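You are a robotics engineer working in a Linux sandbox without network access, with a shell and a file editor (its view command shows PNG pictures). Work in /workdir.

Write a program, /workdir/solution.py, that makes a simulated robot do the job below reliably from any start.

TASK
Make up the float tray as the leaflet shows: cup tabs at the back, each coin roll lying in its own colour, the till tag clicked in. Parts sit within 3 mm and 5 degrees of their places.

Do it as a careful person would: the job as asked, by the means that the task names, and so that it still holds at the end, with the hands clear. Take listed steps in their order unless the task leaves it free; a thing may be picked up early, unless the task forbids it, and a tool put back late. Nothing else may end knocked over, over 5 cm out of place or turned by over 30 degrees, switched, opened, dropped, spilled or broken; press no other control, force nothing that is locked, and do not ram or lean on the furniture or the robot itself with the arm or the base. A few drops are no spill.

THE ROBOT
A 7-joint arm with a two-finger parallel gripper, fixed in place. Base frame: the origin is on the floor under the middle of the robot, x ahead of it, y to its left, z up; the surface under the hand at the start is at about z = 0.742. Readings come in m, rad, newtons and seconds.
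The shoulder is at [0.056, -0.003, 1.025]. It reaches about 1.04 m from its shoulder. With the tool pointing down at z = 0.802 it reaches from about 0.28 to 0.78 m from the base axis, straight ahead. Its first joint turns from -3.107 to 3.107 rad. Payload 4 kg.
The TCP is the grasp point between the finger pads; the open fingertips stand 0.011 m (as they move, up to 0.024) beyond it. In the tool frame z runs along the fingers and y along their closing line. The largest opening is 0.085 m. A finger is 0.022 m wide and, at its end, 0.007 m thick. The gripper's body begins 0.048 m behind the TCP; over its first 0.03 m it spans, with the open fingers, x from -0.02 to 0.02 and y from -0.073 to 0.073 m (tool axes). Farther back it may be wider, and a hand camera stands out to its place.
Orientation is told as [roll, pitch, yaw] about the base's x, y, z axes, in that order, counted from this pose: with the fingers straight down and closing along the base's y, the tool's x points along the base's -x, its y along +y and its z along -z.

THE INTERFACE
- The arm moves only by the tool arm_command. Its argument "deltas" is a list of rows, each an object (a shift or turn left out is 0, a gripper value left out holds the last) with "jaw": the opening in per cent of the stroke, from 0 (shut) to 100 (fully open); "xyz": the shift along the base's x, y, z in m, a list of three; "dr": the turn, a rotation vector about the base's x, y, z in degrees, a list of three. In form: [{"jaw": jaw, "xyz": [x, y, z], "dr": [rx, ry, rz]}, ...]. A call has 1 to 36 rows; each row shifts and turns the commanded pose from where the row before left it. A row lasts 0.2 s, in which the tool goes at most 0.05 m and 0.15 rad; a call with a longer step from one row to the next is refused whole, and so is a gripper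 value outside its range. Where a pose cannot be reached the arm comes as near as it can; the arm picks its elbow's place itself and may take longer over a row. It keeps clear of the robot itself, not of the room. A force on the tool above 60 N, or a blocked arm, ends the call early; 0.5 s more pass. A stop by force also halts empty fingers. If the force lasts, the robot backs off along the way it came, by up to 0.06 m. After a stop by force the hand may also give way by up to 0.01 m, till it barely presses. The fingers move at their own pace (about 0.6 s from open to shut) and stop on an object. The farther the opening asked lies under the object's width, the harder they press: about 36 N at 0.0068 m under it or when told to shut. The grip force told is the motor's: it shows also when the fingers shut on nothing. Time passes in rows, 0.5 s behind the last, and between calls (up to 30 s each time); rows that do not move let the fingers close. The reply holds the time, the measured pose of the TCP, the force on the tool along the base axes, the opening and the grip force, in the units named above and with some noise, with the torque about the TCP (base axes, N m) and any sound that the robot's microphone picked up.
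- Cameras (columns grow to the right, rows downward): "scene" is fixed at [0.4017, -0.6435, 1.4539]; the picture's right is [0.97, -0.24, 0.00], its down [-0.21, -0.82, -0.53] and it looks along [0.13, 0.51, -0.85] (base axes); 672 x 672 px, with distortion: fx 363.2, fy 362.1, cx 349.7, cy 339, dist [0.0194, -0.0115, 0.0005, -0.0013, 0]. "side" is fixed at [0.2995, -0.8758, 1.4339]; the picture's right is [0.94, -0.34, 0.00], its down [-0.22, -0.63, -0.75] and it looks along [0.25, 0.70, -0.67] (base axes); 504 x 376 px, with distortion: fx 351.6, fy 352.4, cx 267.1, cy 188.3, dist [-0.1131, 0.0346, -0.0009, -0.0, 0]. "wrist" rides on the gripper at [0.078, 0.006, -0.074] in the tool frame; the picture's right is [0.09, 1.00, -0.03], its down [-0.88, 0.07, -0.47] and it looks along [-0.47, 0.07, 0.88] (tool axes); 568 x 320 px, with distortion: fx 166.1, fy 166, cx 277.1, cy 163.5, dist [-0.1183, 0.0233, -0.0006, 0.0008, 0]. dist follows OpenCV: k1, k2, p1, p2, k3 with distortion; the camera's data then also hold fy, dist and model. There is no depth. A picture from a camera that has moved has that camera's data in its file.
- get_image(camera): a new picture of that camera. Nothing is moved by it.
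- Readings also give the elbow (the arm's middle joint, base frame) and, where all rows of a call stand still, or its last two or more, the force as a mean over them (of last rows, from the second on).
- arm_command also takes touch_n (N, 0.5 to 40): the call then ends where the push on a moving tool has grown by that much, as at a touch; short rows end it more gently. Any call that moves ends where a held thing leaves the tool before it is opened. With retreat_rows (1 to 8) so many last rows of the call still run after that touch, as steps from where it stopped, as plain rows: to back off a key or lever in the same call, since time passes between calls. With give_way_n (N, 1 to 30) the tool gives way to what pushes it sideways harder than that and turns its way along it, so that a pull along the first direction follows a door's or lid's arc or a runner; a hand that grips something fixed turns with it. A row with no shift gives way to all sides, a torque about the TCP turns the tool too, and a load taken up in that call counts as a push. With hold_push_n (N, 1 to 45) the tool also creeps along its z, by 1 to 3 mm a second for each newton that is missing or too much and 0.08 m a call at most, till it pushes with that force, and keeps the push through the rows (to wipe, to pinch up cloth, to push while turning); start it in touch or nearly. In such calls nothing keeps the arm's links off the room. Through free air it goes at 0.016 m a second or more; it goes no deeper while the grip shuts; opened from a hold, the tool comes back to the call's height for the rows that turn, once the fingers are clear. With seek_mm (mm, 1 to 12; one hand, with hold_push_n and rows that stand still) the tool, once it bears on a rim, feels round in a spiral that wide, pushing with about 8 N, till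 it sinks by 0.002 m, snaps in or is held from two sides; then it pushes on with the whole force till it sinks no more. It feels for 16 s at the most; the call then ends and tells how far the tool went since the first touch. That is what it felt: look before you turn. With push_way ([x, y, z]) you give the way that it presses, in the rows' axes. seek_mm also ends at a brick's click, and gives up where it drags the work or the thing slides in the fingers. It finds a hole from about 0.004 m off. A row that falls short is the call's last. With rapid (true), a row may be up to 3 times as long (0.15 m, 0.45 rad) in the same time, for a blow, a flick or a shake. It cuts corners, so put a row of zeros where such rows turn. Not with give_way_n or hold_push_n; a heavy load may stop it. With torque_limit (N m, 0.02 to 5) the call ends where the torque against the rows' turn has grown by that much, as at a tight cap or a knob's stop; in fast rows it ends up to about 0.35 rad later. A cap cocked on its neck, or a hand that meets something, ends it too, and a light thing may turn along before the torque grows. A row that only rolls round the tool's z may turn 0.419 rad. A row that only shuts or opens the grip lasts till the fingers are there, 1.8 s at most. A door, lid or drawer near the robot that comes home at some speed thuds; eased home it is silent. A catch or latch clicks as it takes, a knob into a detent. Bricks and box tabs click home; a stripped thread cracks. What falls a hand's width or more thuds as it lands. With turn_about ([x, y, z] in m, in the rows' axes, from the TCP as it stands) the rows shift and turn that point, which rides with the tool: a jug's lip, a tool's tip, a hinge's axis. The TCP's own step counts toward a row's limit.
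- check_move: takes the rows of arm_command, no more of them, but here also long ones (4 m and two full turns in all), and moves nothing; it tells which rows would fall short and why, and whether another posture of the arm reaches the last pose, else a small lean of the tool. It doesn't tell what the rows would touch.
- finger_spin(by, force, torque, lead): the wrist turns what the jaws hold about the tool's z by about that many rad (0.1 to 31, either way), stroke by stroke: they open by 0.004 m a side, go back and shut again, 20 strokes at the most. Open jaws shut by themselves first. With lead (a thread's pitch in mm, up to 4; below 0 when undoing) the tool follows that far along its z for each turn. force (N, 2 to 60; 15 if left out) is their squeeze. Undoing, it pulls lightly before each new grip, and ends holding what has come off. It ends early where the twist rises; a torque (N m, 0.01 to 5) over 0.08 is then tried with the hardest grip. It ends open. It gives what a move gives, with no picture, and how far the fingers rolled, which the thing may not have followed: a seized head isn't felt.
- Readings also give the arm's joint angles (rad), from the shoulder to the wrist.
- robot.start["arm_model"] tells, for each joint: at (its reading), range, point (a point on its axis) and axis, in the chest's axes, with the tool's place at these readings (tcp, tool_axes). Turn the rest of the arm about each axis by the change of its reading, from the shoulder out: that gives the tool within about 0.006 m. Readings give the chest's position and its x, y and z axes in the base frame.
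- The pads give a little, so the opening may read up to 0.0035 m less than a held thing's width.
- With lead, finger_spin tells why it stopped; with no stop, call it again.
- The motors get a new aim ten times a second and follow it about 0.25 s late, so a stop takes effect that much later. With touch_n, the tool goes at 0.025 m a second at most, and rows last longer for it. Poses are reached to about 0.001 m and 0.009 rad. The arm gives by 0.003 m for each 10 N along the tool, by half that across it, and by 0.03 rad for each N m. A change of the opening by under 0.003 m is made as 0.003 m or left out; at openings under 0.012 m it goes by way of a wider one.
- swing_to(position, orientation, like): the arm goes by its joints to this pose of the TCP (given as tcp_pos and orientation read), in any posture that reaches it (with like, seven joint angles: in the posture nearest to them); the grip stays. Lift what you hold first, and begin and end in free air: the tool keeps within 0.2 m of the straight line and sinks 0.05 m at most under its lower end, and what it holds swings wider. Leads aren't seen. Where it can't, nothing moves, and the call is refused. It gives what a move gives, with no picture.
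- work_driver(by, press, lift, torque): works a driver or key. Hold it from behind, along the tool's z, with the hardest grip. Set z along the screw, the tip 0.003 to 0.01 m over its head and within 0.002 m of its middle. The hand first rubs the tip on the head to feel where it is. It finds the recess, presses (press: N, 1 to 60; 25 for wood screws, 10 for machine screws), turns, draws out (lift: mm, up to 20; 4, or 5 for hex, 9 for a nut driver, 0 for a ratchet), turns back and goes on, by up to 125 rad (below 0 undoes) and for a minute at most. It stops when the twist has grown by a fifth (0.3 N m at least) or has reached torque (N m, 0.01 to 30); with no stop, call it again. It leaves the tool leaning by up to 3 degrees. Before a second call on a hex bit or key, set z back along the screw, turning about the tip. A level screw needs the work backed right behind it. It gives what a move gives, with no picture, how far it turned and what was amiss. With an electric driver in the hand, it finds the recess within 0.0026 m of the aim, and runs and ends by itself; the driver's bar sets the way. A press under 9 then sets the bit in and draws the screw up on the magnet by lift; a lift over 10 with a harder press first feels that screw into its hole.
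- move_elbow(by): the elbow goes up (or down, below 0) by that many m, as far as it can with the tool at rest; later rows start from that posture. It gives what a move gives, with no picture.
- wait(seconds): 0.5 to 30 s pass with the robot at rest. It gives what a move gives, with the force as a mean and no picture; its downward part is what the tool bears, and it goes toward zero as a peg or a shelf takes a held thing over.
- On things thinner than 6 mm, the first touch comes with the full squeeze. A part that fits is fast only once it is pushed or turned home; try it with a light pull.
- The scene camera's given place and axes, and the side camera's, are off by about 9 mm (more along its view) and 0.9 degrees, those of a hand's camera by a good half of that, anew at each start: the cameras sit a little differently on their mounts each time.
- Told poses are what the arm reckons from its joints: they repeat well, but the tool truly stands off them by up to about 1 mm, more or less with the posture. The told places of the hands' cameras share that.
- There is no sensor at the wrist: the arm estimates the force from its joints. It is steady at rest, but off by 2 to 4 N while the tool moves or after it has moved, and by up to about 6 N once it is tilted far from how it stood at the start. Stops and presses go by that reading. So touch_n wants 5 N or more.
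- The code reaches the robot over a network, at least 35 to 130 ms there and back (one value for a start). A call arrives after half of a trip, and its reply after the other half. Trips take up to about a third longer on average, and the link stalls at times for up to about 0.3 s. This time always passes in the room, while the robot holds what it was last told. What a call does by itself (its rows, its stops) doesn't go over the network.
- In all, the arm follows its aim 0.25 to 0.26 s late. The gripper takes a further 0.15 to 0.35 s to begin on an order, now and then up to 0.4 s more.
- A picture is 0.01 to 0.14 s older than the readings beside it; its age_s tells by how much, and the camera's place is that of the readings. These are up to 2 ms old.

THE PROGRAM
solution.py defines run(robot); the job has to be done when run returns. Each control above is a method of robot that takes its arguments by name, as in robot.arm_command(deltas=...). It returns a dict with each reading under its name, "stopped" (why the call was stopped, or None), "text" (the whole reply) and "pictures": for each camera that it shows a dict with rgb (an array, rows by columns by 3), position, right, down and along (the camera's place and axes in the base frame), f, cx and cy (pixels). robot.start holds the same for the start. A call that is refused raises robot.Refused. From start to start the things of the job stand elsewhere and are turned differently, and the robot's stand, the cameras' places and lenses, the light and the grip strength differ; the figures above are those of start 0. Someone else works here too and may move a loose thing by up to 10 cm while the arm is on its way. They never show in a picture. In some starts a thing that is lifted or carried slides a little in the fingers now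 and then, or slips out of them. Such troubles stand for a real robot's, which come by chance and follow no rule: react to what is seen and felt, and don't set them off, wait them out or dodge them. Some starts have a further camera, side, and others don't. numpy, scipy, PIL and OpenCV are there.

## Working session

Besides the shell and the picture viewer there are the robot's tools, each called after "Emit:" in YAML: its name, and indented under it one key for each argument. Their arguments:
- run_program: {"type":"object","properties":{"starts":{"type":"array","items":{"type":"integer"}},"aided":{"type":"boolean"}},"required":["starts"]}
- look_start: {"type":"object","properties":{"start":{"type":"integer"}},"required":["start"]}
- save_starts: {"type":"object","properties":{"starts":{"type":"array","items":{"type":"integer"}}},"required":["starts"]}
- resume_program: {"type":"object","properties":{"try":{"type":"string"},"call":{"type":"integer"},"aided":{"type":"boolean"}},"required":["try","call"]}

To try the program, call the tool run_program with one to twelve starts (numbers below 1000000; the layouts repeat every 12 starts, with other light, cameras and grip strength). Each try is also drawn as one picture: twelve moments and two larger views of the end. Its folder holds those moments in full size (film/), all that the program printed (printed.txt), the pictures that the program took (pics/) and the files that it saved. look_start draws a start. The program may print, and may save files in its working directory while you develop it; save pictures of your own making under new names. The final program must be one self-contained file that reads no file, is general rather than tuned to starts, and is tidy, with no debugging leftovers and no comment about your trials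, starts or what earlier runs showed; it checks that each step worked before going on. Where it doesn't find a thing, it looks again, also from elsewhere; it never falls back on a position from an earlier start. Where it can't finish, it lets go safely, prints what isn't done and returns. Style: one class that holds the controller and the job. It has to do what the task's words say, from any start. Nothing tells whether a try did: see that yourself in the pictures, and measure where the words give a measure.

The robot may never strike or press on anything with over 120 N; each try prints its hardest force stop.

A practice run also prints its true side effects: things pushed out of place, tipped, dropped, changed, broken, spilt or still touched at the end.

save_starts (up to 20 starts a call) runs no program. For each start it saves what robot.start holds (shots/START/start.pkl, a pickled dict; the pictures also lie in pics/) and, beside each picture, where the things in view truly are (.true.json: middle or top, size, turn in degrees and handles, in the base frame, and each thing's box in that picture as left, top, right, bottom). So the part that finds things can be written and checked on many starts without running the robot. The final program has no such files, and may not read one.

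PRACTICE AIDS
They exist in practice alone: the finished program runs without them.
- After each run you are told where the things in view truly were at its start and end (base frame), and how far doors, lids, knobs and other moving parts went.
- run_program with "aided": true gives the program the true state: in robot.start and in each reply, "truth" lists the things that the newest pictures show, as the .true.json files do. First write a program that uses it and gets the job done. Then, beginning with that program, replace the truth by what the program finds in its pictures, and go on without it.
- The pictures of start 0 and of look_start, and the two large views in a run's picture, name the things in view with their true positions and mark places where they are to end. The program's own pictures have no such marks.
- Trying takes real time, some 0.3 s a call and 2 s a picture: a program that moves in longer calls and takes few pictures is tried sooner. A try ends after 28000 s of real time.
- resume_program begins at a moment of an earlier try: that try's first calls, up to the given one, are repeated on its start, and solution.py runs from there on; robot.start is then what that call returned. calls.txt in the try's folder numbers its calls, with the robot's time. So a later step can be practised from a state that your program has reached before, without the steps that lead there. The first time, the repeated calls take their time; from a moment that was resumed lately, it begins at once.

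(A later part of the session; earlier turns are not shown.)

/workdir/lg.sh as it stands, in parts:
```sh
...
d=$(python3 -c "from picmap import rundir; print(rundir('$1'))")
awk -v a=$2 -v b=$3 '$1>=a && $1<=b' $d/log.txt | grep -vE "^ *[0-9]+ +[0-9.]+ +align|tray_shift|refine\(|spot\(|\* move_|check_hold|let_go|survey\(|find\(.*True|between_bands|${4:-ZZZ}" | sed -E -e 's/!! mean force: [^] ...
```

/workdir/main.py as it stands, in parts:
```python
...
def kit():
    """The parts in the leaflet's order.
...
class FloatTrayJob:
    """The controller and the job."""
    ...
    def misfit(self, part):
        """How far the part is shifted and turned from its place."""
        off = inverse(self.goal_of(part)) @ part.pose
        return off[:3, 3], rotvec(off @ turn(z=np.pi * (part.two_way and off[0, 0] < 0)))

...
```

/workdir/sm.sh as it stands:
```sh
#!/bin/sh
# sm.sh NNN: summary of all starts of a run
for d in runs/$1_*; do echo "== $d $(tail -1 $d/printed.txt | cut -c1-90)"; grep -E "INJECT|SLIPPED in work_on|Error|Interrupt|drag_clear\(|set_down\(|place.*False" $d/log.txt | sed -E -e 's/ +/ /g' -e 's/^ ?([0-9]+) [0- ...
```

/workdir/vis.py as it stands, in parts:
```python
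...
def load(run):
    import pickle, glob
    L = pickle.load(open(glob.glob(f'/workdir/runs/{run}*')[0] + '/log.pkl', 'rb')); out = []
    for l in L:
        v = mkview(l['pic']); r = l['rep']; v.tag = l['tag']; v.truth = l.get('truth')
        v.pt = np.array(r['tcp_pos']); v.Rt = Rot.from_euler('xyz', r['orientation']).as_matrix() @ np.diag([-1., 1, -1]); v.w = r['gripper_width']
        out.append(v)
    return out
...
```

Emit:
run_program:
  starts: [100,101,102,103,104,105,106,107,108,109,110,111]
  aided: false

```text
start 100: the program ran to its end; ended at 1189 s after 690 calls; force stops 0; side effects: none; picture: runs/016_start100/film.png
truly, at the start (base frame, m): float tray middle [0.54, -0.043, 0.77], turned -72.0 degrees; two pound coin cup middle [0.502, 0.314, 0.772], turned -102.0 degrees; two pound coin roll middle [0.715, 0.257, 0.771], turned 93.0 degrees; one pound coin cup middle [0.6, 0.379, 0.772], turned -88.0 degrees; one pound coin roll middle [0.725, 0.114, 0.768], turned -87.0 degrees; fifty pence coin cup middle [0.475, 0.193, 0.772], turned -84.0 degrees; fifty pence coin roll middle [0.72, 0.161, 0.77], turned 93.0 degrees; twenty pence coin cup middle [0.609, 0.186, 0.772], turned -101.0 degrees; twenty pence coin roll middle [0.717, 0.208, 0.767], turned 93.0 degrees; ten pence coin cup middle [0.497, 0.403, 0.772], turned -122.0 degrees; ten pence coin roll middle [0.714, 0.305, 0.768], turned -87.0 degrees; two pence coin cup middle [0.632, 0.289, 0.772], turned -89.0 degrees; two pence coin roll middle [0.71, 0.353, 0.769], turned 93.0 degrees; five pound note bundle middle [0.559, -0.417, 0.788], turned 7.0 degrees; ten pound note bundle middle [0.543, -0.279, 0.79], turned 7.0 degrees; twenty pound note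 bundle middle [0.568, -0.486, 0.792], turned 7.0 degrees
truly, at the end (base frame, m): float tray middle [0.537, -0.043, 0.77], turned -72.0 degrees; two pound coin cup middle [0.548, 0.084, 0.777], turned -72.0 degrees; two pound coin roll middle [0.547, 0.086, 0.771], turned 110.0 degrees; one pound coin cup middle [0.566, 0.026, 0.777], turned -73.0 degrees; one pound coin roll middle [0.565, 0.026, 0.768], turned -72.0 degrees; fifty pence coin cup middle [0.583, -0.032, 0.777], turned -72.0 degrees; fifty pence coin roll middle [0.584, -0.032, 0.77], turned 109.0 degrees; twenty pence coin cup middle [0.469, 0.06, 0.777], turned -73.0 degrees; twenty pence coin roll middle [0.469, 0.059, 0.767], turned 108.0 degrees; ten pence coin cup middle [0.488, 0.001, 0.777], turned -72.0 degrees; ten pence coin roll middle [0.488, 0.001, 0.769], turned -72.0 degrees; two pence coin cup middle [0.506, -0.057, 0.777], turned -72.0 degrees; two pence coin roll middle [0.507, -0.057, 0.769], turned 106.0 degrees; five pound note bundle middle [0.56, -0.089, 0.785], turned 18.0 degrees; ten pound note bundle middle [0.569, -0.116, 0.787], turned 17.0 degrees; twenty pound note bundle middle [0.577, -0.143, 0.789], turned 18.0 degrees
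The float tray is made up.

start 101: the program ran to its end; ended at 1130 s after 652 calls; force stops 0; side effects: none; picture: runs/016_start101/film.png
truly, at the start (base frame, m): float tray middle [0.559, -0.082, 0.771], turned -89.0 degrees; two pound coin cup middle [0.637, 0.134, 0.773], turned -93.0 degrees; two pound coin roll middle [0.783, 0.148, 0.77], turned 83.0 degrees; one pound coin cup middle [0.481, 0.179, 0.773], turned -78.0 degrees; one pound coin roll middle [0.753, -0.008, 0.767], turned -98.0 degrees; fifty pence coin cup middle [0.486, 0.373, 0.773], turned 51.0 degrees; fifty pence coin roll middle [0.795, 0.253, 0.769], turned 83.0 degrees; twenty pence coin cup middle [0.709, 0.322, 0.773], turned 55.0 degrees; twenty pence coin roll middle [0.777, 0.098, 0.766], turned 83.0 degrees; ten pence coin cup middle [0.662, 0.222, 0.773], turned -92.0 degrees; ten pence coin roll middle [0.789, 0.201, 0.768], turned -99.0 degrees; two pence coin cup middle [0.543, 0.265, 0.773], turned -120.0 degrees; two pence coin roll middle [0.77, 0.043, 0.769], turned 83.0 degrees; five pound note bundle middle [0.479, -0.476, 0.79], turned 14.0 degrees; ten pound note bundle middle [0.443, -0.33, 0.792], turned 14.0 degrees; twenty pound note bundle middle [0.498, -0.549, 0.794], turned 14.0 degrees
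truly, at the end (base frame, m): float tray middle [0.559, -0.082, 0.771], turned -89.0 degrees; two pound coin cup middle [0.608, 0.048, 0.779], turned -89.0 degrees; two pound coin roll middle [0.608, 0.046, 0.772], turned 92.0 degrees; one pound coin cup middle [0.61, -0.018, 0.779], turned -89.0 degrees; one pound coin roll middle [0.608, -0.018, 0.769], turned -90.0 degrees; fifty pence coin cup middle [0.61, -0.085, 0.779], turned -89.0 degrees; fifty pence coin roll middle [0.611, -0.084, 0.771], turned 90.0 degrees; twenty pence coin cup middle [0.521, 0.045, 0.779], turned -89.0 degrees; twenty pence coin roll middle [0.521, 0.045, 0.768], turned 90.0 degrees; ten pence coin cup middle [0.522, -0.02, 0.779], turned -89.0 degrees; ten pence coin roll middle [0.521, -0.02, 0.769], turned -90.0 degrees; two pence coin cup middle [0.523, -0.086, 0.779], turned -89.0 degrees; two pence coin roll middle [0.523, -0.086, 0.77], turned 89.0 degrees; five pound note bundle middle [0.568, -0.136, 0.787], turned 1.0 degrees; ten pound note bundle middle [0.569, -0.166, 0.789], turned 1.0 degrees; twenty pound note bundle middle [0.569, -0.197, 0.791], turned 1.0 degrees
The float tray is made up.

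start 102: the program ran to its end; ended at 1260 s after 711 calls; force stops 0; side effects: none; picture: runs/016_start102/film.png
truly, at the start (base frame, m): float tray middle [0.549, -0.011, 0.773], turned -81.0 degrees; two pound coin cup middle [0.587, 0.39, 0.776], turned -71.0 degrees; two pound coin roll middle [0.716, 0.337, 0.772], turned 81.0 degrees; one pound coin cup middle [0.579, 0.217, 0.776], turned -78.0 degrees; one pound coin roll middle [0.702, 0.186, 0.769], turned -97.0 degrees; fifty pence coin cup middle [0.35, 0.349, 0.776], turned 144.0 degrees; fifty pence coin roll middle [0.742, 0.436, 0.772], turned 81.0 degrees; twenty pence coin cup middle [0.483, 0.308, 0.776], turned -92.0 degrees; twenty pence coin roll middle [0.708, 0.289, 0.768], turned 81.0 degrees; ten pence coin cup middle [0.614, 0.31, 0.776], turned 98.0 degrees; ten pence coin roll middle [0.726, 0.387, 0.77], turned -98.0 degrees; two pence coin cup middle [0.464, 0.208, 0.776], turned -76.0 degrees; two pence coin roll middle [0.7, 0.237, 0.771], turned 81.0 degrees; five pound note bundle middle [0.521, -0.379, 0.793], turned -13.0 degrees; ten pound note bundle middle [0.554, -0.232, 0.795], turned -13.0 degrees; twenty pound note bundle middle [0.504, -0.453, 0.797], turned -13.0 degrees
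truly, at the end (base frame, m): float tray middle [0.549, -0.011, 0.773], turned -81.0 degrees; two pound coin cup middle [0.582, 0.122, 0.781], turned -81.0 degrees; two pound coin roll middle [0.582, 0.123, 0.774], turned 100.0 degrees; one pound coin cup middle [0.591, 0.057, 0.781], turned -81.0 degrees; one pound coin roll middle [0.59, 0.058, 0.771], turned -80.0 degrees; fifty pence coin cup middle [0.601, -0.009, 0.781], turned -81.0 degrees; fifty pence coin roll middle [0.601, -0.007, 0.773], turned 99.0 degrees; twenty pence coin cup middle [0.494, 0.11, 0.781], turned -82.0 degrees; twenty pence coin roll middle [0.495, 0.109, 0.77], turned 100.0 degrees; ten pence coin cup middle [0.504, 0.043, 0.781], turned -81.0 degrees; ten pence coin roll middle [0.504, 0.043, 0.772], turned -81.0 degrees; two pence coin cup middle [0.515, -0.021, 0.781], turned -81.0 degrees; two pence coin roll middle [0.514, -0.021, 0.773], turned 97.0 degrees; five pound note bundle middle [0.565, -0.061, 0.789], turned 9.0 degrees; ten pound note bundle middle [0.571, -0.093, 0.792], turned 8.0 degrees; twenty pound note bundle middle [0.575, -0.124, 0.794], turned 8.0 degrees
The float tray is made up.

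start 103: the program ran to its end; ended at 1110 s after 635 calls; force stops 0; side effects: none; picture: runs/016_start103/film.png
truly, at the start (base frame, m): float tray middle [0.542, -0.054, 0.758], turned -98.0 degrees; two pound coin cup middle [0.661, 0.37, 0.76], turned 75.0 degrees; two pound coin roll middle [0.758, 0.32, 0.756], turned -92.0 degrees; one pound coin cup middle [0.532, 0.395, 0.76], turned -89.0 degrees; one pound coin roll middle [0.746, 0.085, 0.754], turned -91.0 degrees; fifty pence coin cup middle [0.591, 0.146, 0.76], turned 87.0 degrees; fifty pence coin roll middle [0.751, 0.132, 0.756], turned -92.0 degrees; twenty pence coin cup middle [0.625, 0.242, 0.76], turned 70.0 degrees; twenty pence coin roll middle [0.752, 0.178, 0.753], turned 88.0 degrees; ten pence coin cup middle [0.524, 0.3, 0.76], turned 82.0 degrees; ten pence coin roll middle [0.748, 0.273, 0.754], turned -91.0 degrees; two pence coin cup middle [0.42, 0.2, 0.76], turned -114.0 degrees; two pence coin roll middle [0.754, 0.226, 0.755], turned -92.0 degrees; five pound note bundle middle [0.526, -0.396, 0.776], turned -20.0 degrees; ten pound note bundle middle [0.574, -0.263, 0.778], turned -20.0 degrees; twenty pound note bundle middle [0.501, -0.462, 0.78], turned -20.0 degrees
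truly, at the end (base frame, m): float tray middle [0.542, -0.054, 0.758], turned -98.0 degrees; two pound coin cup middle [0.606, 0.059, 0.765], turned -98.0 degrees; two pound coin roll middle [0.606, 0.061, 0.758], turned -97.0 degrees; one pound coin cup middle [0.598, -0.003, 0.765], turned -98.0 degrees; one pound coin roll middle [0.598, -0.001, 0.756], turned -95.0 degrees; fifty pence coin cup middle [0.591, -0.064, 0.765], turned -97.0 degrees; fifty pence coin roll middle [0.59, -0.064, 0.758], turned -97.0 degrees; twenty pence coin cup middle [0.524, 0.07, 0.765], turned -98.0 degrees; twenty pence coin roll middle [0.525, 0.07, 0.755], turned 84.0 degrees; ten pence coin cup middle [0.517, 0.008, 0.765], turned -97.0 degrees; ten pence coin roll middle [0.517, 0.01, 0.756], turned -97.0 degrees; two pence coin cup middle [0.509, -0.054, 0.765], turned -98.0 degrees; two pence coin roll middle [0.508, -0.052, 0.757], turned -97.0 degrees; five pound note bundle middle [0.544, -0.104, 0.773], turned -8.0 degrees; ten pound note bundle middle [0.539, -0.132, 0.775], turned -8.0 degrees; twenty pound note bundle middle [0.536, -0.162, 0.777], turned -8.0 degrees
The float tray is made up.

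start 104: the program ran to its end; ended at 958 s after 583 calls; force stops 0; side effects: none; picture: runs/016_start104/film.png
truly, at the start (base frame, m): float tray middle [0.579, -0.014, 0.761], turned -88.0 degrees; two pound coin cup middle [0.372, 0.089, 0.763], turned -109.0 degrees; two pound coin roll middle [0.714, 0.377, 0.761], turned 90.0 degrees; one pound coin cup middle [0.39, 0.351, 0.763], turned -52.0 degrees; one pound coin roll middle [0.714, 0.267, 0.758], turned -90.0 degrees; fifty pence coin cup middle [0.574, 0.197, 0.763], turned 117.0 degrees; fifty pence coin roll middle [0.713, 0.43, 0.76], turned -90.0 degrees; twenty pence coin cup middle [0.367, 0.191, 0.763], turned -68.0 degrees; twenty pence coin roll middle [0.714, 0.322, 0.757], turned 90.0 degrees; ten pence coin cup middle [0.613, 0.304, 0.763], turned 97.0 degrees; ten pence coin roll middle [0.713, 0.484, 0.759], turned -90.0 degrees; two pence coin cup middle [0.602, 0.443, 0.763], turned -85.0 degrees; two pence coin roll middle [0.714, 0.213, 0.759], turned -90.0 degrees; five pound note bundle middle [0.455, -0.35, 0.777], turned -1.0 degrees; ten pound note bundle middle [0.457, -0.22, 0.779], turned -1.0 degrees; twenty pound note bundle middle [0.454, -0.415, 0.781], turned -1.0 degrees
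truly, at the end (base frame, m): float tray middle [0.579, -0.014, 0.761], turned -88.0 degrees; two pound coin cup middle [0.621, 0.096, 0.768], turned -89.0 degrees; two pound coin roll middle [0.621, 0.096, 0.761], turned 92.0 degrees; one pound coin cup middle [0.621, 0.04, 0.768], turned -89.0 degrees; one pound coin roll middle [0.622, 0.042, 0.759], turned -89.0 degrees; fifty pence coin cup middle [0.623, -0.016, 0.768], turned -88.0 degrees; fifty pence coin roll middle [0.623, -0.017, 0.761], turned -88.0 degrees; twenty pence coin cup middle [0.546, 0.095, 0.768], turned -89.0 degrees; twenty pence coin roll middle [0.546, 0.096, 0.758], turned 92.0 degrees; ten pence coin cup middle [0.546, 0.038, 0.768], turned -89.0 degrees; ten pence coin roll middle [0.546, 0.039, 0.759], turned -89.0 degrees; two pence coin cup middle [0.548, -0.019, 0.768], turned -89.0 degrees; two pence coin roll middle [0.548, -0.018, 0.76], turned -90.0 degrees; five pound note bundle middle [0.586, -0.06, 0.775], turned 2.0 degrees; ten pound note bundle middle [0.588, -0.087, 0.776], turned 2.0 degrees; twenty pound note bundle middle [0.588, -0.112, 0.778], turned 2.0 degrees
The float tray is made up.

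start 105: the program ran to its end; ended at 1051 s after 606 calls; force stops 0; side effects: none; picture: runs/016_start105/film.png
truly, at the start (base frame, m): float tray middle [0.562, -0.129, 0.759], turned -104.0 degrees; two pound coin cup middle [0.544, 0.197, 0.762], turned -87.0 degrees; two pound coin roll middle [0.772, 0.138, 0.759], turned 88.0 degrees; one pound coin cup middle [0.444, 0.134, 0.762], turned -91.0 degrees; one pound coin roll middle [0.77, 0.09, 0.755], turned -92.0 degrees; fifty pence coin cup middle [0.679, 0.185, 0.762], turned -111.0 degrees; fifty pence coin roll middle [0.777, 0.326, 0.758], turned -92.0 degrees; twenty pence coin cup middle [0.655, 0.29, 0.762], turned 105.0 degrees; twenty pence coin roll middle [0.773, 0.185, 0.754], turned 88.0 degrees; ten pence coin cup middle [0.508, 0.327, 0.762], turned -64.0 degrees; ten pence coin roll middle [0.775, 0.279, 0.756], turned -92.0 degrees; two pence coin cup middle [0.638, 0.113, 0.762], turned 77.0 degrees; two pence coin roll middle [0.773, 0.232, 0.757], turned 88.0 degrees; five pound note bundle middle [0.435, -0.481, 0.778], turned -8.0 degrees; ten pound note bundle middle [0.456, -0.336, 0.78], turned -8.0 degrees; twenty pound note bundle middle [0.424, -0.554, 0.783], turned -8.0 degrees
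truly, at the end (base frame, m): float tray middle [0.562, -0.129, 0.759], turned -104.0 degrees; two pound coin cup middle [0.642, -0.021, 0.767], turned -105.0 degrees; two pound coin roll middle [0.643, -0.021, 0.76], turned 75.0 degrees; one pound coin cup middle [0.626, -0.084, 0.767], turned -104.0 degrees; one pound coin roll middle [0.624, -0.083, 0.758], turned -104.0 degrees; fifty pence coin cup middle [0.609, -0.146, 0.767], turned -105.0 degrees; fifty pence coin roll middle [0.61, -0.144, 0.759], turned -104.0 degrees; twenty pence coin cup middle [0.559, 0.001, 0.767], turned -104.0 degrees; twenty pence coin roll middle [0.558, 0.001, 0.756], turned 75.0 degrees; ten pence coin cup middle [0.543, -0.062, 0.767], turned -104.0 degrees; ten pence coin roll middle [0.542, -0.063, 0.758], turned -104.0 degrees; two pence coin cup middle [0.526, -0.125, 0.767], turned -104.0 degrees; two pence coin roll middle [0.525, -0.124, 0.759], turned 77.0 degrees; five pound note bundle middle [0.556, -0.18, 0.775], turned -14.0 degrees; ten pound note bundle middle [0.549, -0.209, 0.777], turned -14.0 degrees; twenty pound note bundle middle [0.542, -0.238, 0.779], turned -14.0 degrees
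The float tray is made up.

start 106: the program ran to its end; ended at 982 s after 590 calls; force stops 0; side effects: none; picture: runs/016_start106/film.png
truly, at the start (base frame, m): float tray middle [0.551, 0.022, 0.763], turned -90.0 degrees; two pound coin cup middle [0.604, 0.369, 0.766], turned -91.0 degrees; two pound coin roll middle [0.709, 0.347, 0.762], turned 96.0 degrees; one pound coin cup middle [0.467, 0.398, 0.766], turned -88.0 degrees; one pound coin roll middle [0.704, 0.399, 0.76], turned 96.0 degrees; fifty pence coin cup middle [0.584, 0.246, 0.766], turned 87.0 degrees; fifty pence coin roll middle [0.698, 0.455, 0.762], turned 96.0 degrees; twenty pence coin cup middle [0.341, 0.354, 0.766], turned -75.0 degrees; twenty pence coin roll middle [0.714, 0.291, 0.759], turned 96.0 degrees; ten pence coin cup middle [0.425, 0.221, 0.766], turned 99.0 degrees; ten pence coin roll middle [0.725, 0.184, 0.76], turned 96.0 degrees; two pence coin cup middle [0.571, 0.458, 0.766], turned -102.0 degrees; two pence coin roll middle [0.719, 0.239, 0.761], turned 96.0 degrees; five pound note bundle middle [0.515, -0.33, 0.782], turned 15.0 degrees; ten pound note bundle middle [0.477, -0.187, 0.784], turned 15.0 degrees; twenty pound note bundle middle [0.534, -0.401, 0.786], turned 15.0 degrees
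truly, at the end (base frame, m): float tray middle [0.551, 0.022, 0.763], turned -90.0 degrees; two pound coin cup middle [0.604, 0.146, 0.771], turned -91.0 degrees; two pound coin roll middle [0.603, 0.146, 0.763], turned 90.0 degrees; one pound coin cup middle [0.603, 0.081, 0.771], turned -91.0 degrees; one pound coin roll middle [0.603, 0.084, 0.761], turned 88.0 degrees; fifty pence coin cup middle [0.603, 0.017, 0.771], turned -91.0 degrees; fifty pence coin roll middle [0.601, 0.016, 0.763], turned 88.0 degrees; twenty pence coin cup middle [0.518, 0.147, 0.771], turned -91.0 degrees; twenty pence coin roll middle [0.517, 0.147, 0.76], turned 88.0 degrees; ten pence coin cup middle [0.516, 0.083, 0.771], turned -91.0 degrees; ten pence coin roll middle [0.516, 0.083, 0.762], turned 88.0 degrees; two pence coin cup middle [0.515, 0.016, 0.771], turned -90.0 degrees; two pence coin roll middle [0.515, 0.017, 0.762], turned 90.0 degrees; five pound note bundle middle [0.559, -0.029, 0.779], turned 0.0 degrees; ten pound note bundle middle [0.557, -0.061, 0.781], turned -1.0 degrees; twenty pound note bundle middle [0.559, -0.09, 0.783], turned 0.0 degrees
The float tray is made up.

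start 107: the program ran to its end; ended at 1214 s after 695 calls; force stops 0; side effects: none; picture: runs/016_start107/film.png
truly, at the start (base frame, m): float tray middle [0.533, -0.081, 0.757], turned -75.0 degrees; two pound coin cup middle [0.527, 0.162, 0.76], turned -100.0 degrees; two pound coin roll middle [0.756, 0.153, 0.758], turned 81.0 degrees; one pound coin cup middle [0.65, 0.328, 0.76], turned -116.0 degrees; one pound coin roll middle [0.735, 0.015, 0.754], turned -99.0 degrees; fifty pence coin cup middle [0.388, 0.152, 0.76], turned 91.0 degrees; fifty pence coin roll middle [0.77, 0.244, 0.757], turned -99.0 degrees; twenty pence coin cup middle [0.654, 0.236, 0.76], turned 81.0 degrees; twenty pence coin roll middle [0.749, 0.107, 0.753], turned -99.0 degrees; ten pence coin cup middle [0.525, 0.315, 0.76], turned -69.0 degrees; ten pence coin roll middle [0.763, 0.198, 0.755], turned -99.0 degrees; two pence coin cup middle [0.661, 0.142, 0.76], turned -98.0 degrees; two pence coin roll middle [0.742, 0.061, 0.756], turned -99.0 degrees; five pound note bundle middle [0.476, -0.473, 0.776], turned -6.0 degrees; ten pound note bundle middle [0.491, -0.326, 0.778], turned -6.0 degrees; twenty pound note bundle middle [0.468, -0.546, 0.78], turned -6.0 degrees
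truly, at the end (base frame, m): float tray middle [0.533, -0.081, 0.757], turned -75.0 degrees; two pound coin cup middle [0.55, 0.052, 0.765], turned -75.0 degrees; two pound coin roll middle [0.55, 0.053, 0.758], turned 103.0 degrees; one pound coin cup middle [0.566, -0.01, 0.765], turned -75.0 degrees; one pound coin roll middle [0.566, -0.009, 0.755], turned -76.0 degrees; fifty pence coin cup middle [0.583, -0.073, 0.765], turned -75.0 degrees; fifty pence coin roll middle [0.584, -0.073, 0.757], turned -76.0 degrees; twenty pence coin cup middle [0.468, 0.03, 0.765], turned -75.0 degrees; twenty pence coin roll middle [0.468, 0.03, 0.754], turned -75.0 degrees; ten pence coin cup middle [0.484, -0.033, 0.765], turned -75.0 degrees; ten pence coin roll middle [0.484, -0.033, 0.756], turned -76.0 degrees; two pence coin cup middle [0.5, -0.095, 0.765], turned -75.0 degrees; two pence coin roll middle [0.5, -0.095, 0.757], turned -76.0 degrees; five pound note bundle middle [0.554, -0.129, 0.773], turned 15.0 degrees; ten pound note bundle middle [0.562, -0.159, 0.775], turned 15.0 degrees; twenty pound note bundle middle [0.57, -0.189, 0.777], turned 15.0 degrees
The float tray is made up.

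start 108: the program ran to its end; ended at 1133 s after 644 calls; force stops 0; side effects: none; picture: runs/016_start108/film.png
truly, at the start (base frame, m): float tray middle [0.55, -0.121, 0.765], turned -111.0 degrees; two pound coin cup middle [0.704, 0.3, 0.767], turned 92.0 degrees; two pound coin roll middle [0.774, 0.026, 0.765], turned -100.0 degrees; one pound coin cup middle [0.485, 0.114, 0.767], turned -83.0 degrees; one pound coin roll middle [0.764, -0.021, 0.762], turned -100.0 degrees; fifty pence coin cup middle [0.677, 0.089, 0.767], turned 86.0 degrees; fifty pence coin roll middle [0.805, 0.215, 0.764], turned 80.0 degrees; twenty pence coin cup middle [0.691, 0.17, 0.767], turned -91.0 degrees; twenty pence coin roll middle [0.781, 0.074, 0.761], turned 80.0 degrees; ten pence coin cup middle [0.47, 0.209, 0.767], turned -71.0 degrees; ten pence coin roll middle [0.797, 0.168, 0.762], turned -100.0 degrees; two pence coin cup middle [0.531, 0.343, 0.767], turned -113.0 degrees; two pence coin roll middle [0.79, 0.12, 0.763], turned -100.0 degrees; five pound note bundle middle [0.425, -0.487, 0.783], turned -11.0 degrees; ten pound note bundle middle [0.452, -0.346, 0.785], turned -11.0 degrees; twenty pound note bundle middle [0.412, -0.557, 0.787], turned -11.0 degrees
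truly, at the end (base frame, m): float tray middle [0.55, -0.121, 0.765], turned -111.0 degrees; two pound coin cup middle [0.639, -0.025, 0.773], turned -111.0 degrees; two pound coin roll middle [0.639, -0.026, 0.766], turned -113.0 degrees; one pound coin cup middle [0.617, -0.084, 0.773], turned -111.0 degrees; one pound coin roll middle [0.616, -0.083, 0.763], turned -112.0 degrees; fifty pence coin cup middle [0.594, -0.142, 0.773], turned -111.0 degrees; fifty pence coin roll middle [0.594, -0.143, 0.765], turned 69.0 degrees; twenty pence coin cup middle [0.563, 0.004, 0.773], turned -111.0 degrees; twenty pence coin roll middle [0.563, 0.006, 0.762], turned 70.0 degrees; ten pence coin cup middle [0.539, -0.053, 0.773], turned -112.0 degrees; ten pence coin roll middle [0.538, -0.053, 0.764], turned -111.0 degrees; two pence coin cup middle [0.516, -0.112, 0.773], turned -111.0 degrees; two pence coin roll middle [0.517, -0.111, 0.764], turned -112.0 degrees; five pound note bundle middle [0.539, -0.171, 0.78], turned -21.0 degrees; ten pound note bundle middle [0.528, -0.198, 0.782], turned -21.0 degrees; twenty pound note bundle middle [0.517, -0.225, 0.784], turned -21.0 degrees
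The float tray is made up.

start 109: the program ran to its end; ended at 1155 s after 673 calls; force stops 0; side effects: none; picture: runs/016_start109/film.png
truly, at the start (base frame, m): float tray middle [0.527, -0.038, 0.757], turned -100.0 degrees; two pound coin cup middle [0.368, 0.407, 0.759], turned -80.0 degrees; two pound coin roll middle [0.69, 0.384, 0.757], turned 91.0 degrees; one pound coin cup middle [0.588, 0.156, 0.759], turned 91.0 degrees; one pound coin roll middle [0.7, 0.143, 0.755], turned -89.0 degrees; fifty pence coin cup middle [0.457, 0.176, 0.759], turned 112.0 degrees; fifty pence coin roll middle [0.691, 0.288, 0.757], turned 91.0 degrees; twenty pence coin cup middle [0.363, 0.301, 0.759], turned 90.0 degrees; twenty pence coin roll middle [0.692, 0.239, 0.754], turned 91.0 degrees; ten pence coin cup middle [0.56, 0.324, 0.759], turned -92.0 degrees; ten pence coin roll middle [0.691, 0.336, 0.755], turned 91.0 degrees; two pence coin cup middle [0.593, 0.412, 0.759], turned 96.0 degrees; two pence coin roll middle [0.693, 0.191, 0.756], turned 91.0 degrees; five pound note bundle middle [0.506, -0.364, 0.775], turned -9.0 degrees; ten pound note bundle middle [0.528, -0.228, 0.777], turned -9.0 degrees; twenty pound note bundle middle [0.495, -0.432, 0.779], turned -9.0 degrees
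truly, at the end (base frame, m): float tray middle [0.527, -0.038, 0.757], turned -100.0 degrees; two pound coin cup middle [0.594, 0.069, 0.764], turned -100.0 degrees; two pound coin roll middle [0.596, 0.071, 0.758], turned 79.0 degrees; one pound coin cup middle [0.583, 0.009, 0.764], turned -100.0 degrees; one pound coin roll middle [0.583, 0.008, 0.755], turned -100.0 degrees; fifty pence coin cup middle [0.573, -0.05, 0.764], turned -100.0 degrees; fifty pence coin roll middle [0.574, -0.051, 0.757], turned 77.0 degrees; twenty pence coin cup middle [0.515, 0.082, 0.764], turned -100.0 degrees; twenty pence coin roll middle [0.515, 0.082, 0.754], turned 80.0 degrees; ten pence coin cup middle [0.504, 0.023, 0.764], turned -100.0 degrees; ten pence coin roll middle [0.504, 0.022, 0.756], turned 80.0 degrees; two pence coin cup middle [0.493, -0.038, 0.764], turned -100.0 degrees; two pence coin roll middle [0.494, -0.037, 0.756], turned 79.0 degrees; five pound note bundle middle [0.527, -0.088, 0.772], turned -10.0 degrees; ten pound note bundle middle [0.522, -0.116, 0.774], turned -10.0 degrees; twenty pound note bundle middle [0.518, -0.143, 0.776], turned -10.0 degrees
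The float tray is made up.

start 110: the program ran to its end; ended at 1237 s after 718 calls; force stops 0; side effects: none; picture: runs/016_start110/film.png
truly, at the start (base frame, m): float tray middle [0.57, -0.156, 0.76], turned -105.0 degrees; two pound coin cup middle [0.705, 0.178, 0.762], turned -97.0 degrees; two pound coin roll middle [0.789, 0.119, 0.76], turned -102.0 degrees; one pound coin cup middle [0.662, 0.058, 0.762], turned -114.0 degrees; one pound coin roll middle [0.761, -0.021, 0.756], turned -102.0 degrees; fifty pence coin cup middle [0.557, 0.077, 0.762], turned -116.0 degrees; fifty pence coin roll middle [0.809, 0.212, 0.759], turned -102.0 degrees; twenty pence coin cup middle [0.536, 0.289, 0.762], turned -76.0 degrees; twenty pence coin roll middle [0.78, 0.073, 0.755], turned -102.0 degrees; ten pence coin cup middle [0.694, 0.275, 0.762], turned -95.0 degrees; ten pence coin roll middle [0.799, 0.166, 0.757], turned -102.0 degrees; two pence coin cup middle [0.468, 0.116, 0.762], turned -117.0 degrees; two pence coin roll middle [0.77, 0.026, 0.758], turned -102.0 degrees; five pound note bundle middle [0.476, -0.505, 0.779], turned -16.0 degrees; ten pound note bundle middle [0.517, -0.361, 0.781], turned -16.0 degrees; twenty pound note bundle middle [0.455, -0.577, 0.783], turned -16.0 degrees
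truly, at the end (base frame, m): float tray middle [0.57, -0.156, 0.76], turned -105.0 degrees; two pound coin cup middle [0.653, -0.048, 0.768], turned -105.0 degrees; two pound coin roll middle [0.652, -0.048, 0.76], turned -106.0 degrees; one pound coin cup middle [0.634, -0.111, 0.768], turned -105.0 degrees; one pound coin roll middle [0.635, -0.11, 0.758], turned -106.0 degrees; fifty pence coin cup middle [0.617, -0.174, 0.768], turned -105.0 degrees; fifty pence coin roll middle [0.618, -0.176, 0.76], turned -106.0 degrees; twenty pence coin cup middle [0.57, -0.025, 0.768], turned -105.0 degrees; twenty pence coin roll middle [0.57, -0.025, 0.757], turned -107.0 degrees; ten pence coin cup middle [0.552, -0.088, 0.768], turned -105.0 degrees; ten pence coin roll middle [0.551, -0.09, 0.758], turned -107.0 degrees; two pence coin cup middle [0.534, -0.151, 0.768], turned -105.0 degrees; two pence coin roll middle [0.535, -0.153, 0.759], turned -105.0 degrees; five pound note bundle middle [0.565, -0.209, 0.776], turned -15.0 degrees; ten pound note bundle middle [0.558, -0.238, 0.778], turned -14.0 degrees; twenty pound note bundle middle [0.549, -0.269, 0.78], turned -15.0 degrees
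The float tray is made up.

start 111: the program ran to its end; ended at 1154 s after 666 calls; force stops 0; side effects: none; picture: runs/016_start111/film.png
truly, at the start (base frame, m): float tray middle [0.566, 0.005, 0.774], turned -86.0 degrees; two pound coin cup middle [0.68, 0.433, 0.776], turned 65.0 degrees; two pound coin roll middle [0.714, 0.243, 0.774], turned -83.0 degrees; one pound coin cup middle [0.45, 0.307, 0.776], turned 104.0 degrees; one pound coin roll middle [0.73, 0.104, 0.77], turned -83.0 degrees; fifty pence coin cup middle [0.587, 0.313, 0.776], turned 77.0 degrees; fifty pence coin roll middle [0.703, 0.336, 0.773], turned -83.0 degrees; twenty pence coin cup middle [0.394, 0.396, 0.776], turned -111.0 degrees; twenty pence coin roll middle [0.719, 0.197, 0.769], turned -84.0 degrees; ten pence coin cup middle [0.613, 0.221, 0.776], turned -85.0 degrees; ten pence coin roll middle [0.708, 0.29, 0.771], turned -83.0 degrees; two pence coin cup middle [0.485, 0.226, 0.776], turned 107.0 degrees; two pence coin roll middle [0.724, 0.15, 0.772], turned -83.0 degrees; five pound note bundle middle [0.474, -0.365, 0.793], turned 0.0 degrees; ten pound note bundle middle [0.474, -0.215, 0.795], turned 0.0 degrees; twenty pound note bundle middle [0.474, -0.44, 0.797], turned 0.0 degrees
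truly, at the end (base frame, m): float tray middle [0.565, 0.005, 0.774], turned -86.0 degrees; two pound coin cup middle [0.608, 0.136, 0.782], turned -86.0 degrees; two pound coin roll middle [0.608, 0.137, 0.774], turned -85.0 degrees; one pound coin cup middle [0.613, 0.07, 0.782], turned -86.0 degrees; one pound coin roll middle [0.613, 0.068, 0.771], turned -86.0 degrees; fifty pence coin cup middle [0.617, 0.003, 0.782], turned -86.0 degrees; fifty pence coin roll middle [0.617, 0.001, 0.773], turned -86.0 degrees; twenty pence coin cup middle [0.521, 0.129, 0.782], turned -86.0 degrees; twenty pence coin roll middle [0.52, 0.128, 0.771], turned -86.0 degrees; ten pence coin cup middle [0.525, 0.063, 0.782], turned -86.0 degrees; ten pence coin roll middle [0.525, 0.064, 0.772], turned -87.0 degrees; two pence coin cup middle [0.53, -0.003, 0.782], turned -86.0 degrees; two pence coin roll middle [0.53, -0.004, 0.773], turned -88.0 degrees; five pound note bundle middle [0.577, -0.048, 0.79], turned 4.0 degrees; ten pound note bundle middle [0.579, -0.078, 0.792], turned 4.0 degrees; twenty pound note bundle middle [0.582, -0.11, 0.794], turned 4.0 degrees
The float tray is made up.
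```

```bash
cd /workdir; ./sm.sh 016; ls runs/016_start100 runs/016_start100/film; for d in runs/016_*; do echo "$d slides $(grep -c ' slide(' $d/log.txt) press_in $(grep -c 'press_in(' $d/log.txt) picks $(grep -c ' pick(' $d/log.txt) pickfail $(grep -c ' pick(.*False' $d/log.txt) locate $(grep -c ' locate(' $d/log.txt) refind $(grep -c 'refind_tray(' $d/log.txt) snap $(grep -c 'snap' $d/log.txt) thud $(grep -c thud $d/log.txt) lower $(grep -c 'lower_in(' $d/log.txt) survey $(grep -c 'survey(' $d/log.txt)"; done
```

```text
== runs/016_start100 The float tray is made up.
38 slip:divider 1;359 slip:blue cup;

== runs/016_start101 The float tray is made up.


== runs/016_start102 The float tray is made up.
240 set_down(purple cup;

== runs/016_start103 The float tray is made up.


== runs/016_start104 The float tray is made up.


== runs/016_start105 The float tray is made up.


== runs/016_start106 The float tray is made up.


== runs/016_start107 The float tray is made up.


== runs/016_start108 The float tray is made up.
42 slip:divider 1;

== runs/016_start109 The float tray is made up.
311 slip:blue cup;

== runs/016_start110 The float tray is made up.
45 slip:divider 1;

== runs/016_start111 The float tray is made up.


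runs/016_start100:
calls.txt
film
film.png
log.txt
ov.pkl
pics
printed.txt
rec.pkl
solution.py
state.pkl

runs/016_start100/film:
00_0s.png
01_38s.png
02_91s.png
03_132s.png
04_194s.png
05_270s.png
06_379s.png
07_537s.png
08_745s.png
09_872s.png
10_1020s.png
11_1189s.png
runs/016_start100 slides 7 press_in 1 picks 24 pickfail 1 locate 2 refind 0 snap 1 thud 0 lower 21 survey 4
runs/016_start101 slides 3 press_in 0 picks 23 pickfail 2 locate 1 refind 0 snap 1 thud 0 lower 21 survey 5
runs/016_start102 slides 9 press_in 0 picks 22 pickfail 1 locate 1 refind 0 snap 1 thud 0 lower 20 survey 6
runs/016_start103 slides 7 press_in 0 picks 20 pickfail 0 locate 0 refind 2 snap 1 thud 0 lower 20 survey 4
runs/016_start104 slides 2 press_in 0 picks 20 pickfail 0 locate 0 refind 0 snap 1 thud 0 lower 20 survey 4
runs/016_start105 slides 4 press_in 0 picks 21 pickfail 1 locate 0 refind 2 snap 1 thud 0 lower 20 survey 4
runs/016_start106 slides 3 press_in 0 picks 20 pickfail 0 locate 0 refind 0 snap 1 thud 0 lower 20 survey 4
runs/016_start107 slides 10 press_in 0 picks 20 pickfail 0 locate 0 refind 0 snap 1 thud 0 lower 20 survey 6
runs/016_start108 slides 4 press_in 0 picks 23 pickfail 1 locate 1 refind 0 snap 1 thud 0 lower 21 survey 4
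runs/016_start109 slides 8 press_in 0 picks 22 pickfail 1 locate 1 refind 2 snap 1 thud 0 lower 20 survey 4
runs/016_start110 slides 13 press_in 2 picks 21 pickfail 1 locate 1 refind 0 snap 1 thud 0 lower 20 survey 5
runs/016_start111 slides 12 press_in 0 picks 20 pickfail 0 locate 0 refind 0 snap 1 thud 0 lower 20 survey 4
```

View /workdir/runs/016_start100/film.png

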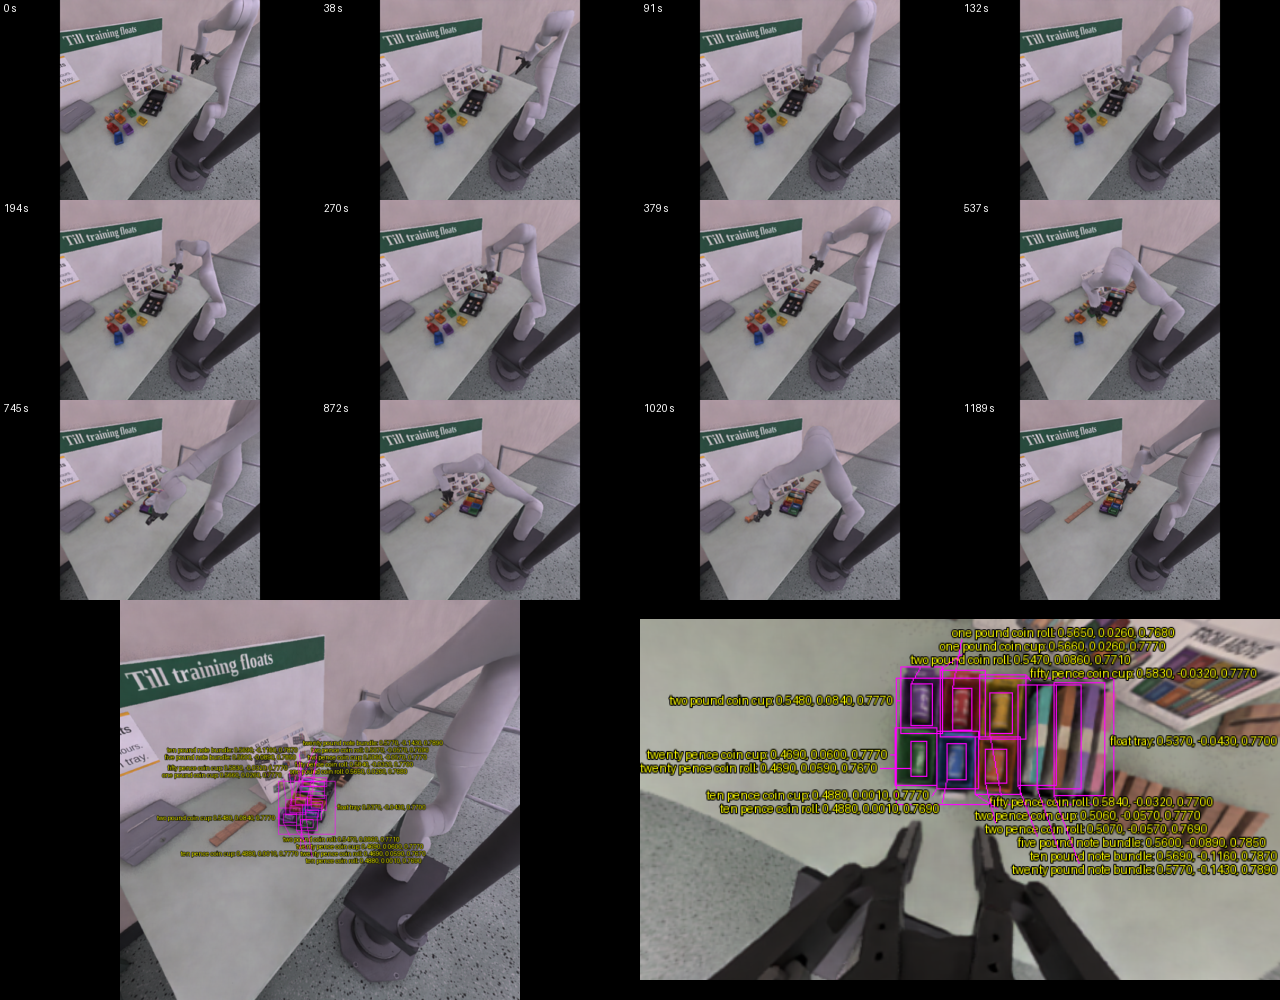

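```bash
cd /workdir && cat > fin.py <<'E'
# fin.py NNN: the program's own final measure of each part
import sys,glob,pickle,numpy as np
from main import *
for d in sorted(glob.glob(f'runs/{sys.argv[1]}_*')):
    S=pickle.load(open(d+'/state.pkl','rb')); st=pickle.loads(S[max(S)])
    j=FloatTrayJob.__new__(FloatTrayJob); j.parts=kit(); done=st.pop('done'); [vars(p).update(q) for p,q in zip(j.parts,st.pop('ps'))]; vars(j).update(st)
    out=[]
    for p in j.parts:
        o,a=j.misfit(p); out.append('%.1f/%.0f'%(np.hypot(*o[:2])*1000,abs(np.degrees(a[2]))))
    print(d[-3:],'%.3f'%(j.unit*1000),'D',*out[:3],'B',*out[3:7],'C',*out[7:13],'R',*out[13:19],'T',out[19], 'z %.1f'%(j.misfit(j.parts[19])[0][2]*1000))
E
python3 fin.py 016; for r in 110 111 107; do echo == $r; grep -E 'work_on\(\w+ roll| slide\(' runs/016_start$r/log.txt | sed -E -e 's/ +/ /g' -e 's/^ ?([0-9]+) [0-9.]+/\1/' -e 's/<[^>]*>//' -e 's/-> None//' -e 's/work_on\((\w+) roll.*/\1/' -e 's/^[0-9]+ //' | tr '\n' ';'; echo; done
```

```text
100 0.981 D 0.4/0 0.1/0 0.1/0 B 1.0/0 0.6/0 0.8/0 0.9/1 C 0.9/1 0.2/0 1.3/0 0.7/0 0.5/0 1.3/0 R 2.0/2 1.2/1 1.3/2 0.4/0 0.5/0 0.4/1 T 0.1/0 z -0.1
101 1.066 D 1.1/0 0.5/0 0.2/0 B 0.3/0 1.4/0 0.8/0 0.9/0 C 1.7/0 2.1/0 1.2/1 0.4/0 1.1/0 1.3/0 R 1.5/0 1.9/2 1.5/2 0.3/1 0.9/1 1.1/1 T 0.7/0 z -0.6
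102 1.072 D 0.7/0 0.2/0 0.3/0 B 1.9/0 0.5/1 0.3/1 0.5/0 C 1.5/0 0.6/1 0.8/0 0.4/1 1.2/0 0.7/0 R 0.3/0 0.3/1 1.0/1 1.1/1 1.3/0 0.5/1 T 0.5/0 z -1.0
103 1.006 D 0.1/0 0.0/0 0.5/0 B 0.9/0 0.7/0 0.5/0 1.4/0 C 0.6/0 1.2/0 1.3/0 0.3/0 0.5/0 1.3/0 R 1.5/0 2.0/2 0.6/0 0.8/1 1.5/0 2.0/1 T 0.2/0 z -0.8
104 0.921 D 1.1/0 0.8/0 0.4/0 B 1.6/0 0.6/0 1.0/0 0.4/0 C 0.9/1 1.5/0 1.8/1 1.0/1 0.7/1 0.4/0 R 1.1/2 1.5/0 0.7/1 0.2/1 0.9/1 1.6/0 T 0.4/0 z -0.5
105 1.044 D 1.0/0 0.7/0 0.2/0 B 1.7/0 1.4/0 1.3/0 1.5/0 C 1.3/0 1.0/0 0.4/0 1.0/0 0.9/0 0.7/0 R 1.3/2 1.5/1 1.7/0 1.2/0 1.1/0 1.8/1 T 0.1/0 z -0.4
106 1.050 D 1.3/0 0.9/0 0.5/0 B 0.7/0 1.9/0 1.1/0 0.8/0 C 0.8/0 0.4/1 0.2/1 1.5/1 0.5/0 1.1/0 R 1.4/1 1.4/1 1.1/1 1.0/1 0.6/2 1.0/0 T 0.1/0 z -0.1
107 1.047 D 0.8/0 0.0/0 0.5/0 B 1.1/0 0.5/0 1.1/0 0.7/0 C 1.0/0 0.5/0 0.5/0 1.7/1 0.8/0 0.3/0 R 0.4/2 1.1/1 1.7/0 2.0/0 2.0/1 0.5/1 T 0.5/0 z -0.9
108 1.014 D 1.1/0 0.4/0 0.0/0 B 0.5/0 0.4/0 0.7/0 1.0/0 C 0.7/0 0.6/0 0.6/0 1.0/0 0.4/1 0.8/0 R 1.4/2 1.1/1 0.6/1 1.1/1 0.6/1 1.4/1 T 0.4/0 z -0.8
109 0.985 D 0.7/0 0.7/0 0.0/0 B 0.8/0 0.3/0 0.9/0 1.0/0 C 0.3/0 0.8/0 0.7/1 1.2/0 0.3/0 0.3/0 R 2.1/1 1.1/1 1.0/3 0.9/0 1.3/1 0.6/1 T 0.3/0 z 0.2
110 1.063 D 1.1/0 0.4/0 0.0/0 B 1.1/0 0.5/0 0.7/0 0.7/0 C 0.5/0 1.4/0 1.4/0 0.4/1 0.6/0 1.4/0 R 0.6/1 0.6/0 0.8/2 1.5/1 1.6/1 0.9/0 T 0.9/0 z -0.6
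111 1.072 D 0.1/0 0.5/0 0.1/0 B 0.8/0 0.9/0 0.6/0 0.9/0 C 0.7/1 0.7/0 0.8/1 1.1/0 1.2/0 0.5/0 R 1.1/1 1.3/1 1.9/0 2.0/0 0.2/1 1.3/2 T 0.4/0 z 0.2
== 110
purple;purple;red;slide( [-0.0022 0.0004 -0. ] 0)  ;red;red;yellow;slide( [0.0008 0.0039 0. ] -0)  ;yellow;slide( [0.0007 0.0044 0. ] 0)  ;yellow;slide( [0.0003 0.0032 0. ] 0)  ;yellow;slide( [-0.0004 0.0038 0. ] -0)  ;yellow;slide( [-0.0003 0.0029 0. ] 0)  ;yellow;slide( [0.0001 0.0028 0. ] 0)  ;yellow;slide( [-0.0001 0.0032 0. ] -0)  ;yellow;yellow;green;green;blue;blue;orange;slide( [-0.003 0.0029 0. ] 0)  ;orange;slide( [0.0013 0.0014 0. ] 0)  ;orange;orange;slide( [-0.0004 0.003 0. ] 0)  ;yellow;slide( [-0.0007 0.0024 0. ] 0)  ;yellow;slide( [-0.0005 0.0027 0. ] 0)  ;yellow;yellow;
== 111
purple;purple;red;slide( [-0.0004 0.0046 -0. ] 0)  ;red;slide( [ 0.0005 -0.0048 0. ] 0)  ;red;red;yellow;slide( [-0.0009 -0.0036 0. ] -0)  ;yellow;slide( [-0.0005 -0.0035 0. ] -0)  ;yellow;slide( [-0.0005 -0.0034 0. ] -0)  ;yellow;slide( [-0.0007 -0.0039 0. ] 0)  ;yellow;slide( [-0.0005 -0.0041 0. ] 0)  ;yellow;slide( [-0.0005 -0.0039 0. ] 0)  ;yellow;slide( [-0.0001 -0.0033 0. ] 0)  ;yellow;slide( [-0.0001 -0.0033 0. ] 0)  ;yellow;slide( [-0.0006 -0.0045 0. ] 0)  ;yellow;yellow;green;slide( [ 0.0004 -0.0036 0. ] -0)  ;green;green;blue;blue;orange;orange;
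== 107
purple;purple;red;red;yellow;slide( [-0.0011 -0.0026 -0. ] 0.05099)  ;yellow;yellow;green;slide( [-0.0047 0.0076 0. ] 0)  ;green;slide( [-0.0026 0.0008 0. ] 0)  ;green;slide( [-0.0021 -0. 0. ] 0)  ;green;slide( [-0.0028 0.0008 0. ] -0)  ;green;slide( [-0.0024 0.0003 0. ] 0)  ;green;slide( [-0.0024 0.0004 0. ] 0)  ;green;slide( [-0.0022 0.0003 0. ] -0)  ;green;green;blue;slide( [-0.0018 0.0012 0. ] 0)  ;blue;slide( [-0.002 0.0021 0. ] 0)  ;blue;blue;orange;orange;
```

```bash
cd /workdir && n=$(grep -n ' slide(' runs/016_start111/log.txt | sed -n 4p | cut -d: -f1); sed -n "$((n-9)),$((n+6))p" runs/016_start111/log.txt | cut -c1-220; grep -n "see_seat" runs/013_start*/log.txt | tail -2 | cut -c1-220
```

```text
 461  808.8        align [v461] x=[ 0.4  2.3  0.1 -0.   0.   6.6] share=0.57 n=41
 461  808.8     refine(yellow roll [v461] <616.8 3.2 757.7|-0.0 0.0 4.1> [8 5 3 2]) -> [<617.0 5.5 757.7|-0.0 0.0 4.5> 0.5694] 
 461  808.8     between_bands(yellow roll v461 <617.0 5.5 757.7|-0.0 0.0 4.5>) -> [<617.3 5.6 757.7|-0.0 0.0 4.5> 0.1921] 
 461  808.8    see_seat(yellow roll) -> True 
 461  808.8   work_on(yellow roll 0.00188) -> True 
 463  813.1      * arm_c [15] p=[0.6164, 0.0063, 0.829] F=[0.1, 0.2, 2.9] w=0.0 g=61.2 
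 466  820.4      * arm_c [5] p=[0.6177, 0.0064, 0.8117] F=[-1.4, 0.4, 2.2] w=0.0 g=60.8 !! stopped in row 16: the force on the tool changed by as much as was asked; the commanded pose now lies on the row's line, as far a
 466  820.4     put_finger_on(<617.2 6.1 787.0|-0.0 0.0 4.5>) -> True 
 467  821.8     * arm_c [5] p=[0.6176, 0.0023, 0.8117] F=[1.1, 1.8, 3.3] w=0.0 g=60.1 
 468  823.8    slide(<617.2 6.1 787.0|-0.0 0.0 4.5> [-0.0005 -0.0035  0.    ] -0) -> None 
 471  827.4         align [v471] x=[-0.1 -0.2  0.  -0.   0.  -0.2] share=0.68 n=47
 471  827.4      tray_shift(v471) -> [-0.0001 -0.0002  0.     -0.      0.     -0.0002] 
 471  827.4     follow_tray(v471) -> True 
 471  827.4        align [v471] x=[-0.1  2.2  0.1 -0.   0.   9.1] share=0.65 n=47
 471  827.4     refine(yellow roll [v471] <616.8 3.2 757.7|-0.0 0.0 4.1> [8 5 3 2]) -> [<616.5 5.4 757.7|-0.0 0.0 4.6> 0.6528] 
 471  827.4     between_bands(yellow roll v471 <616.5 5.4 757.7|-0.0 0.0 4.6>) -> [<617.2 5.4 757.7|-0.0 0.0 4.6> 0.1949] 
runs/013_start9/log.txt:708: 500  850.3   see_seat(blue roll) -> True DBG [<0.2 -0.5 0.1|0.0 -0.0 -0.3> 0.75 0.5725]
runs/013_start9/log.txt:740: 524  886.9   see_seat(orange roll) -> True DBG [<-0.0 0.7 -0.0|-0.0 0.0 2.4> 0.7703 0.3646]
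```

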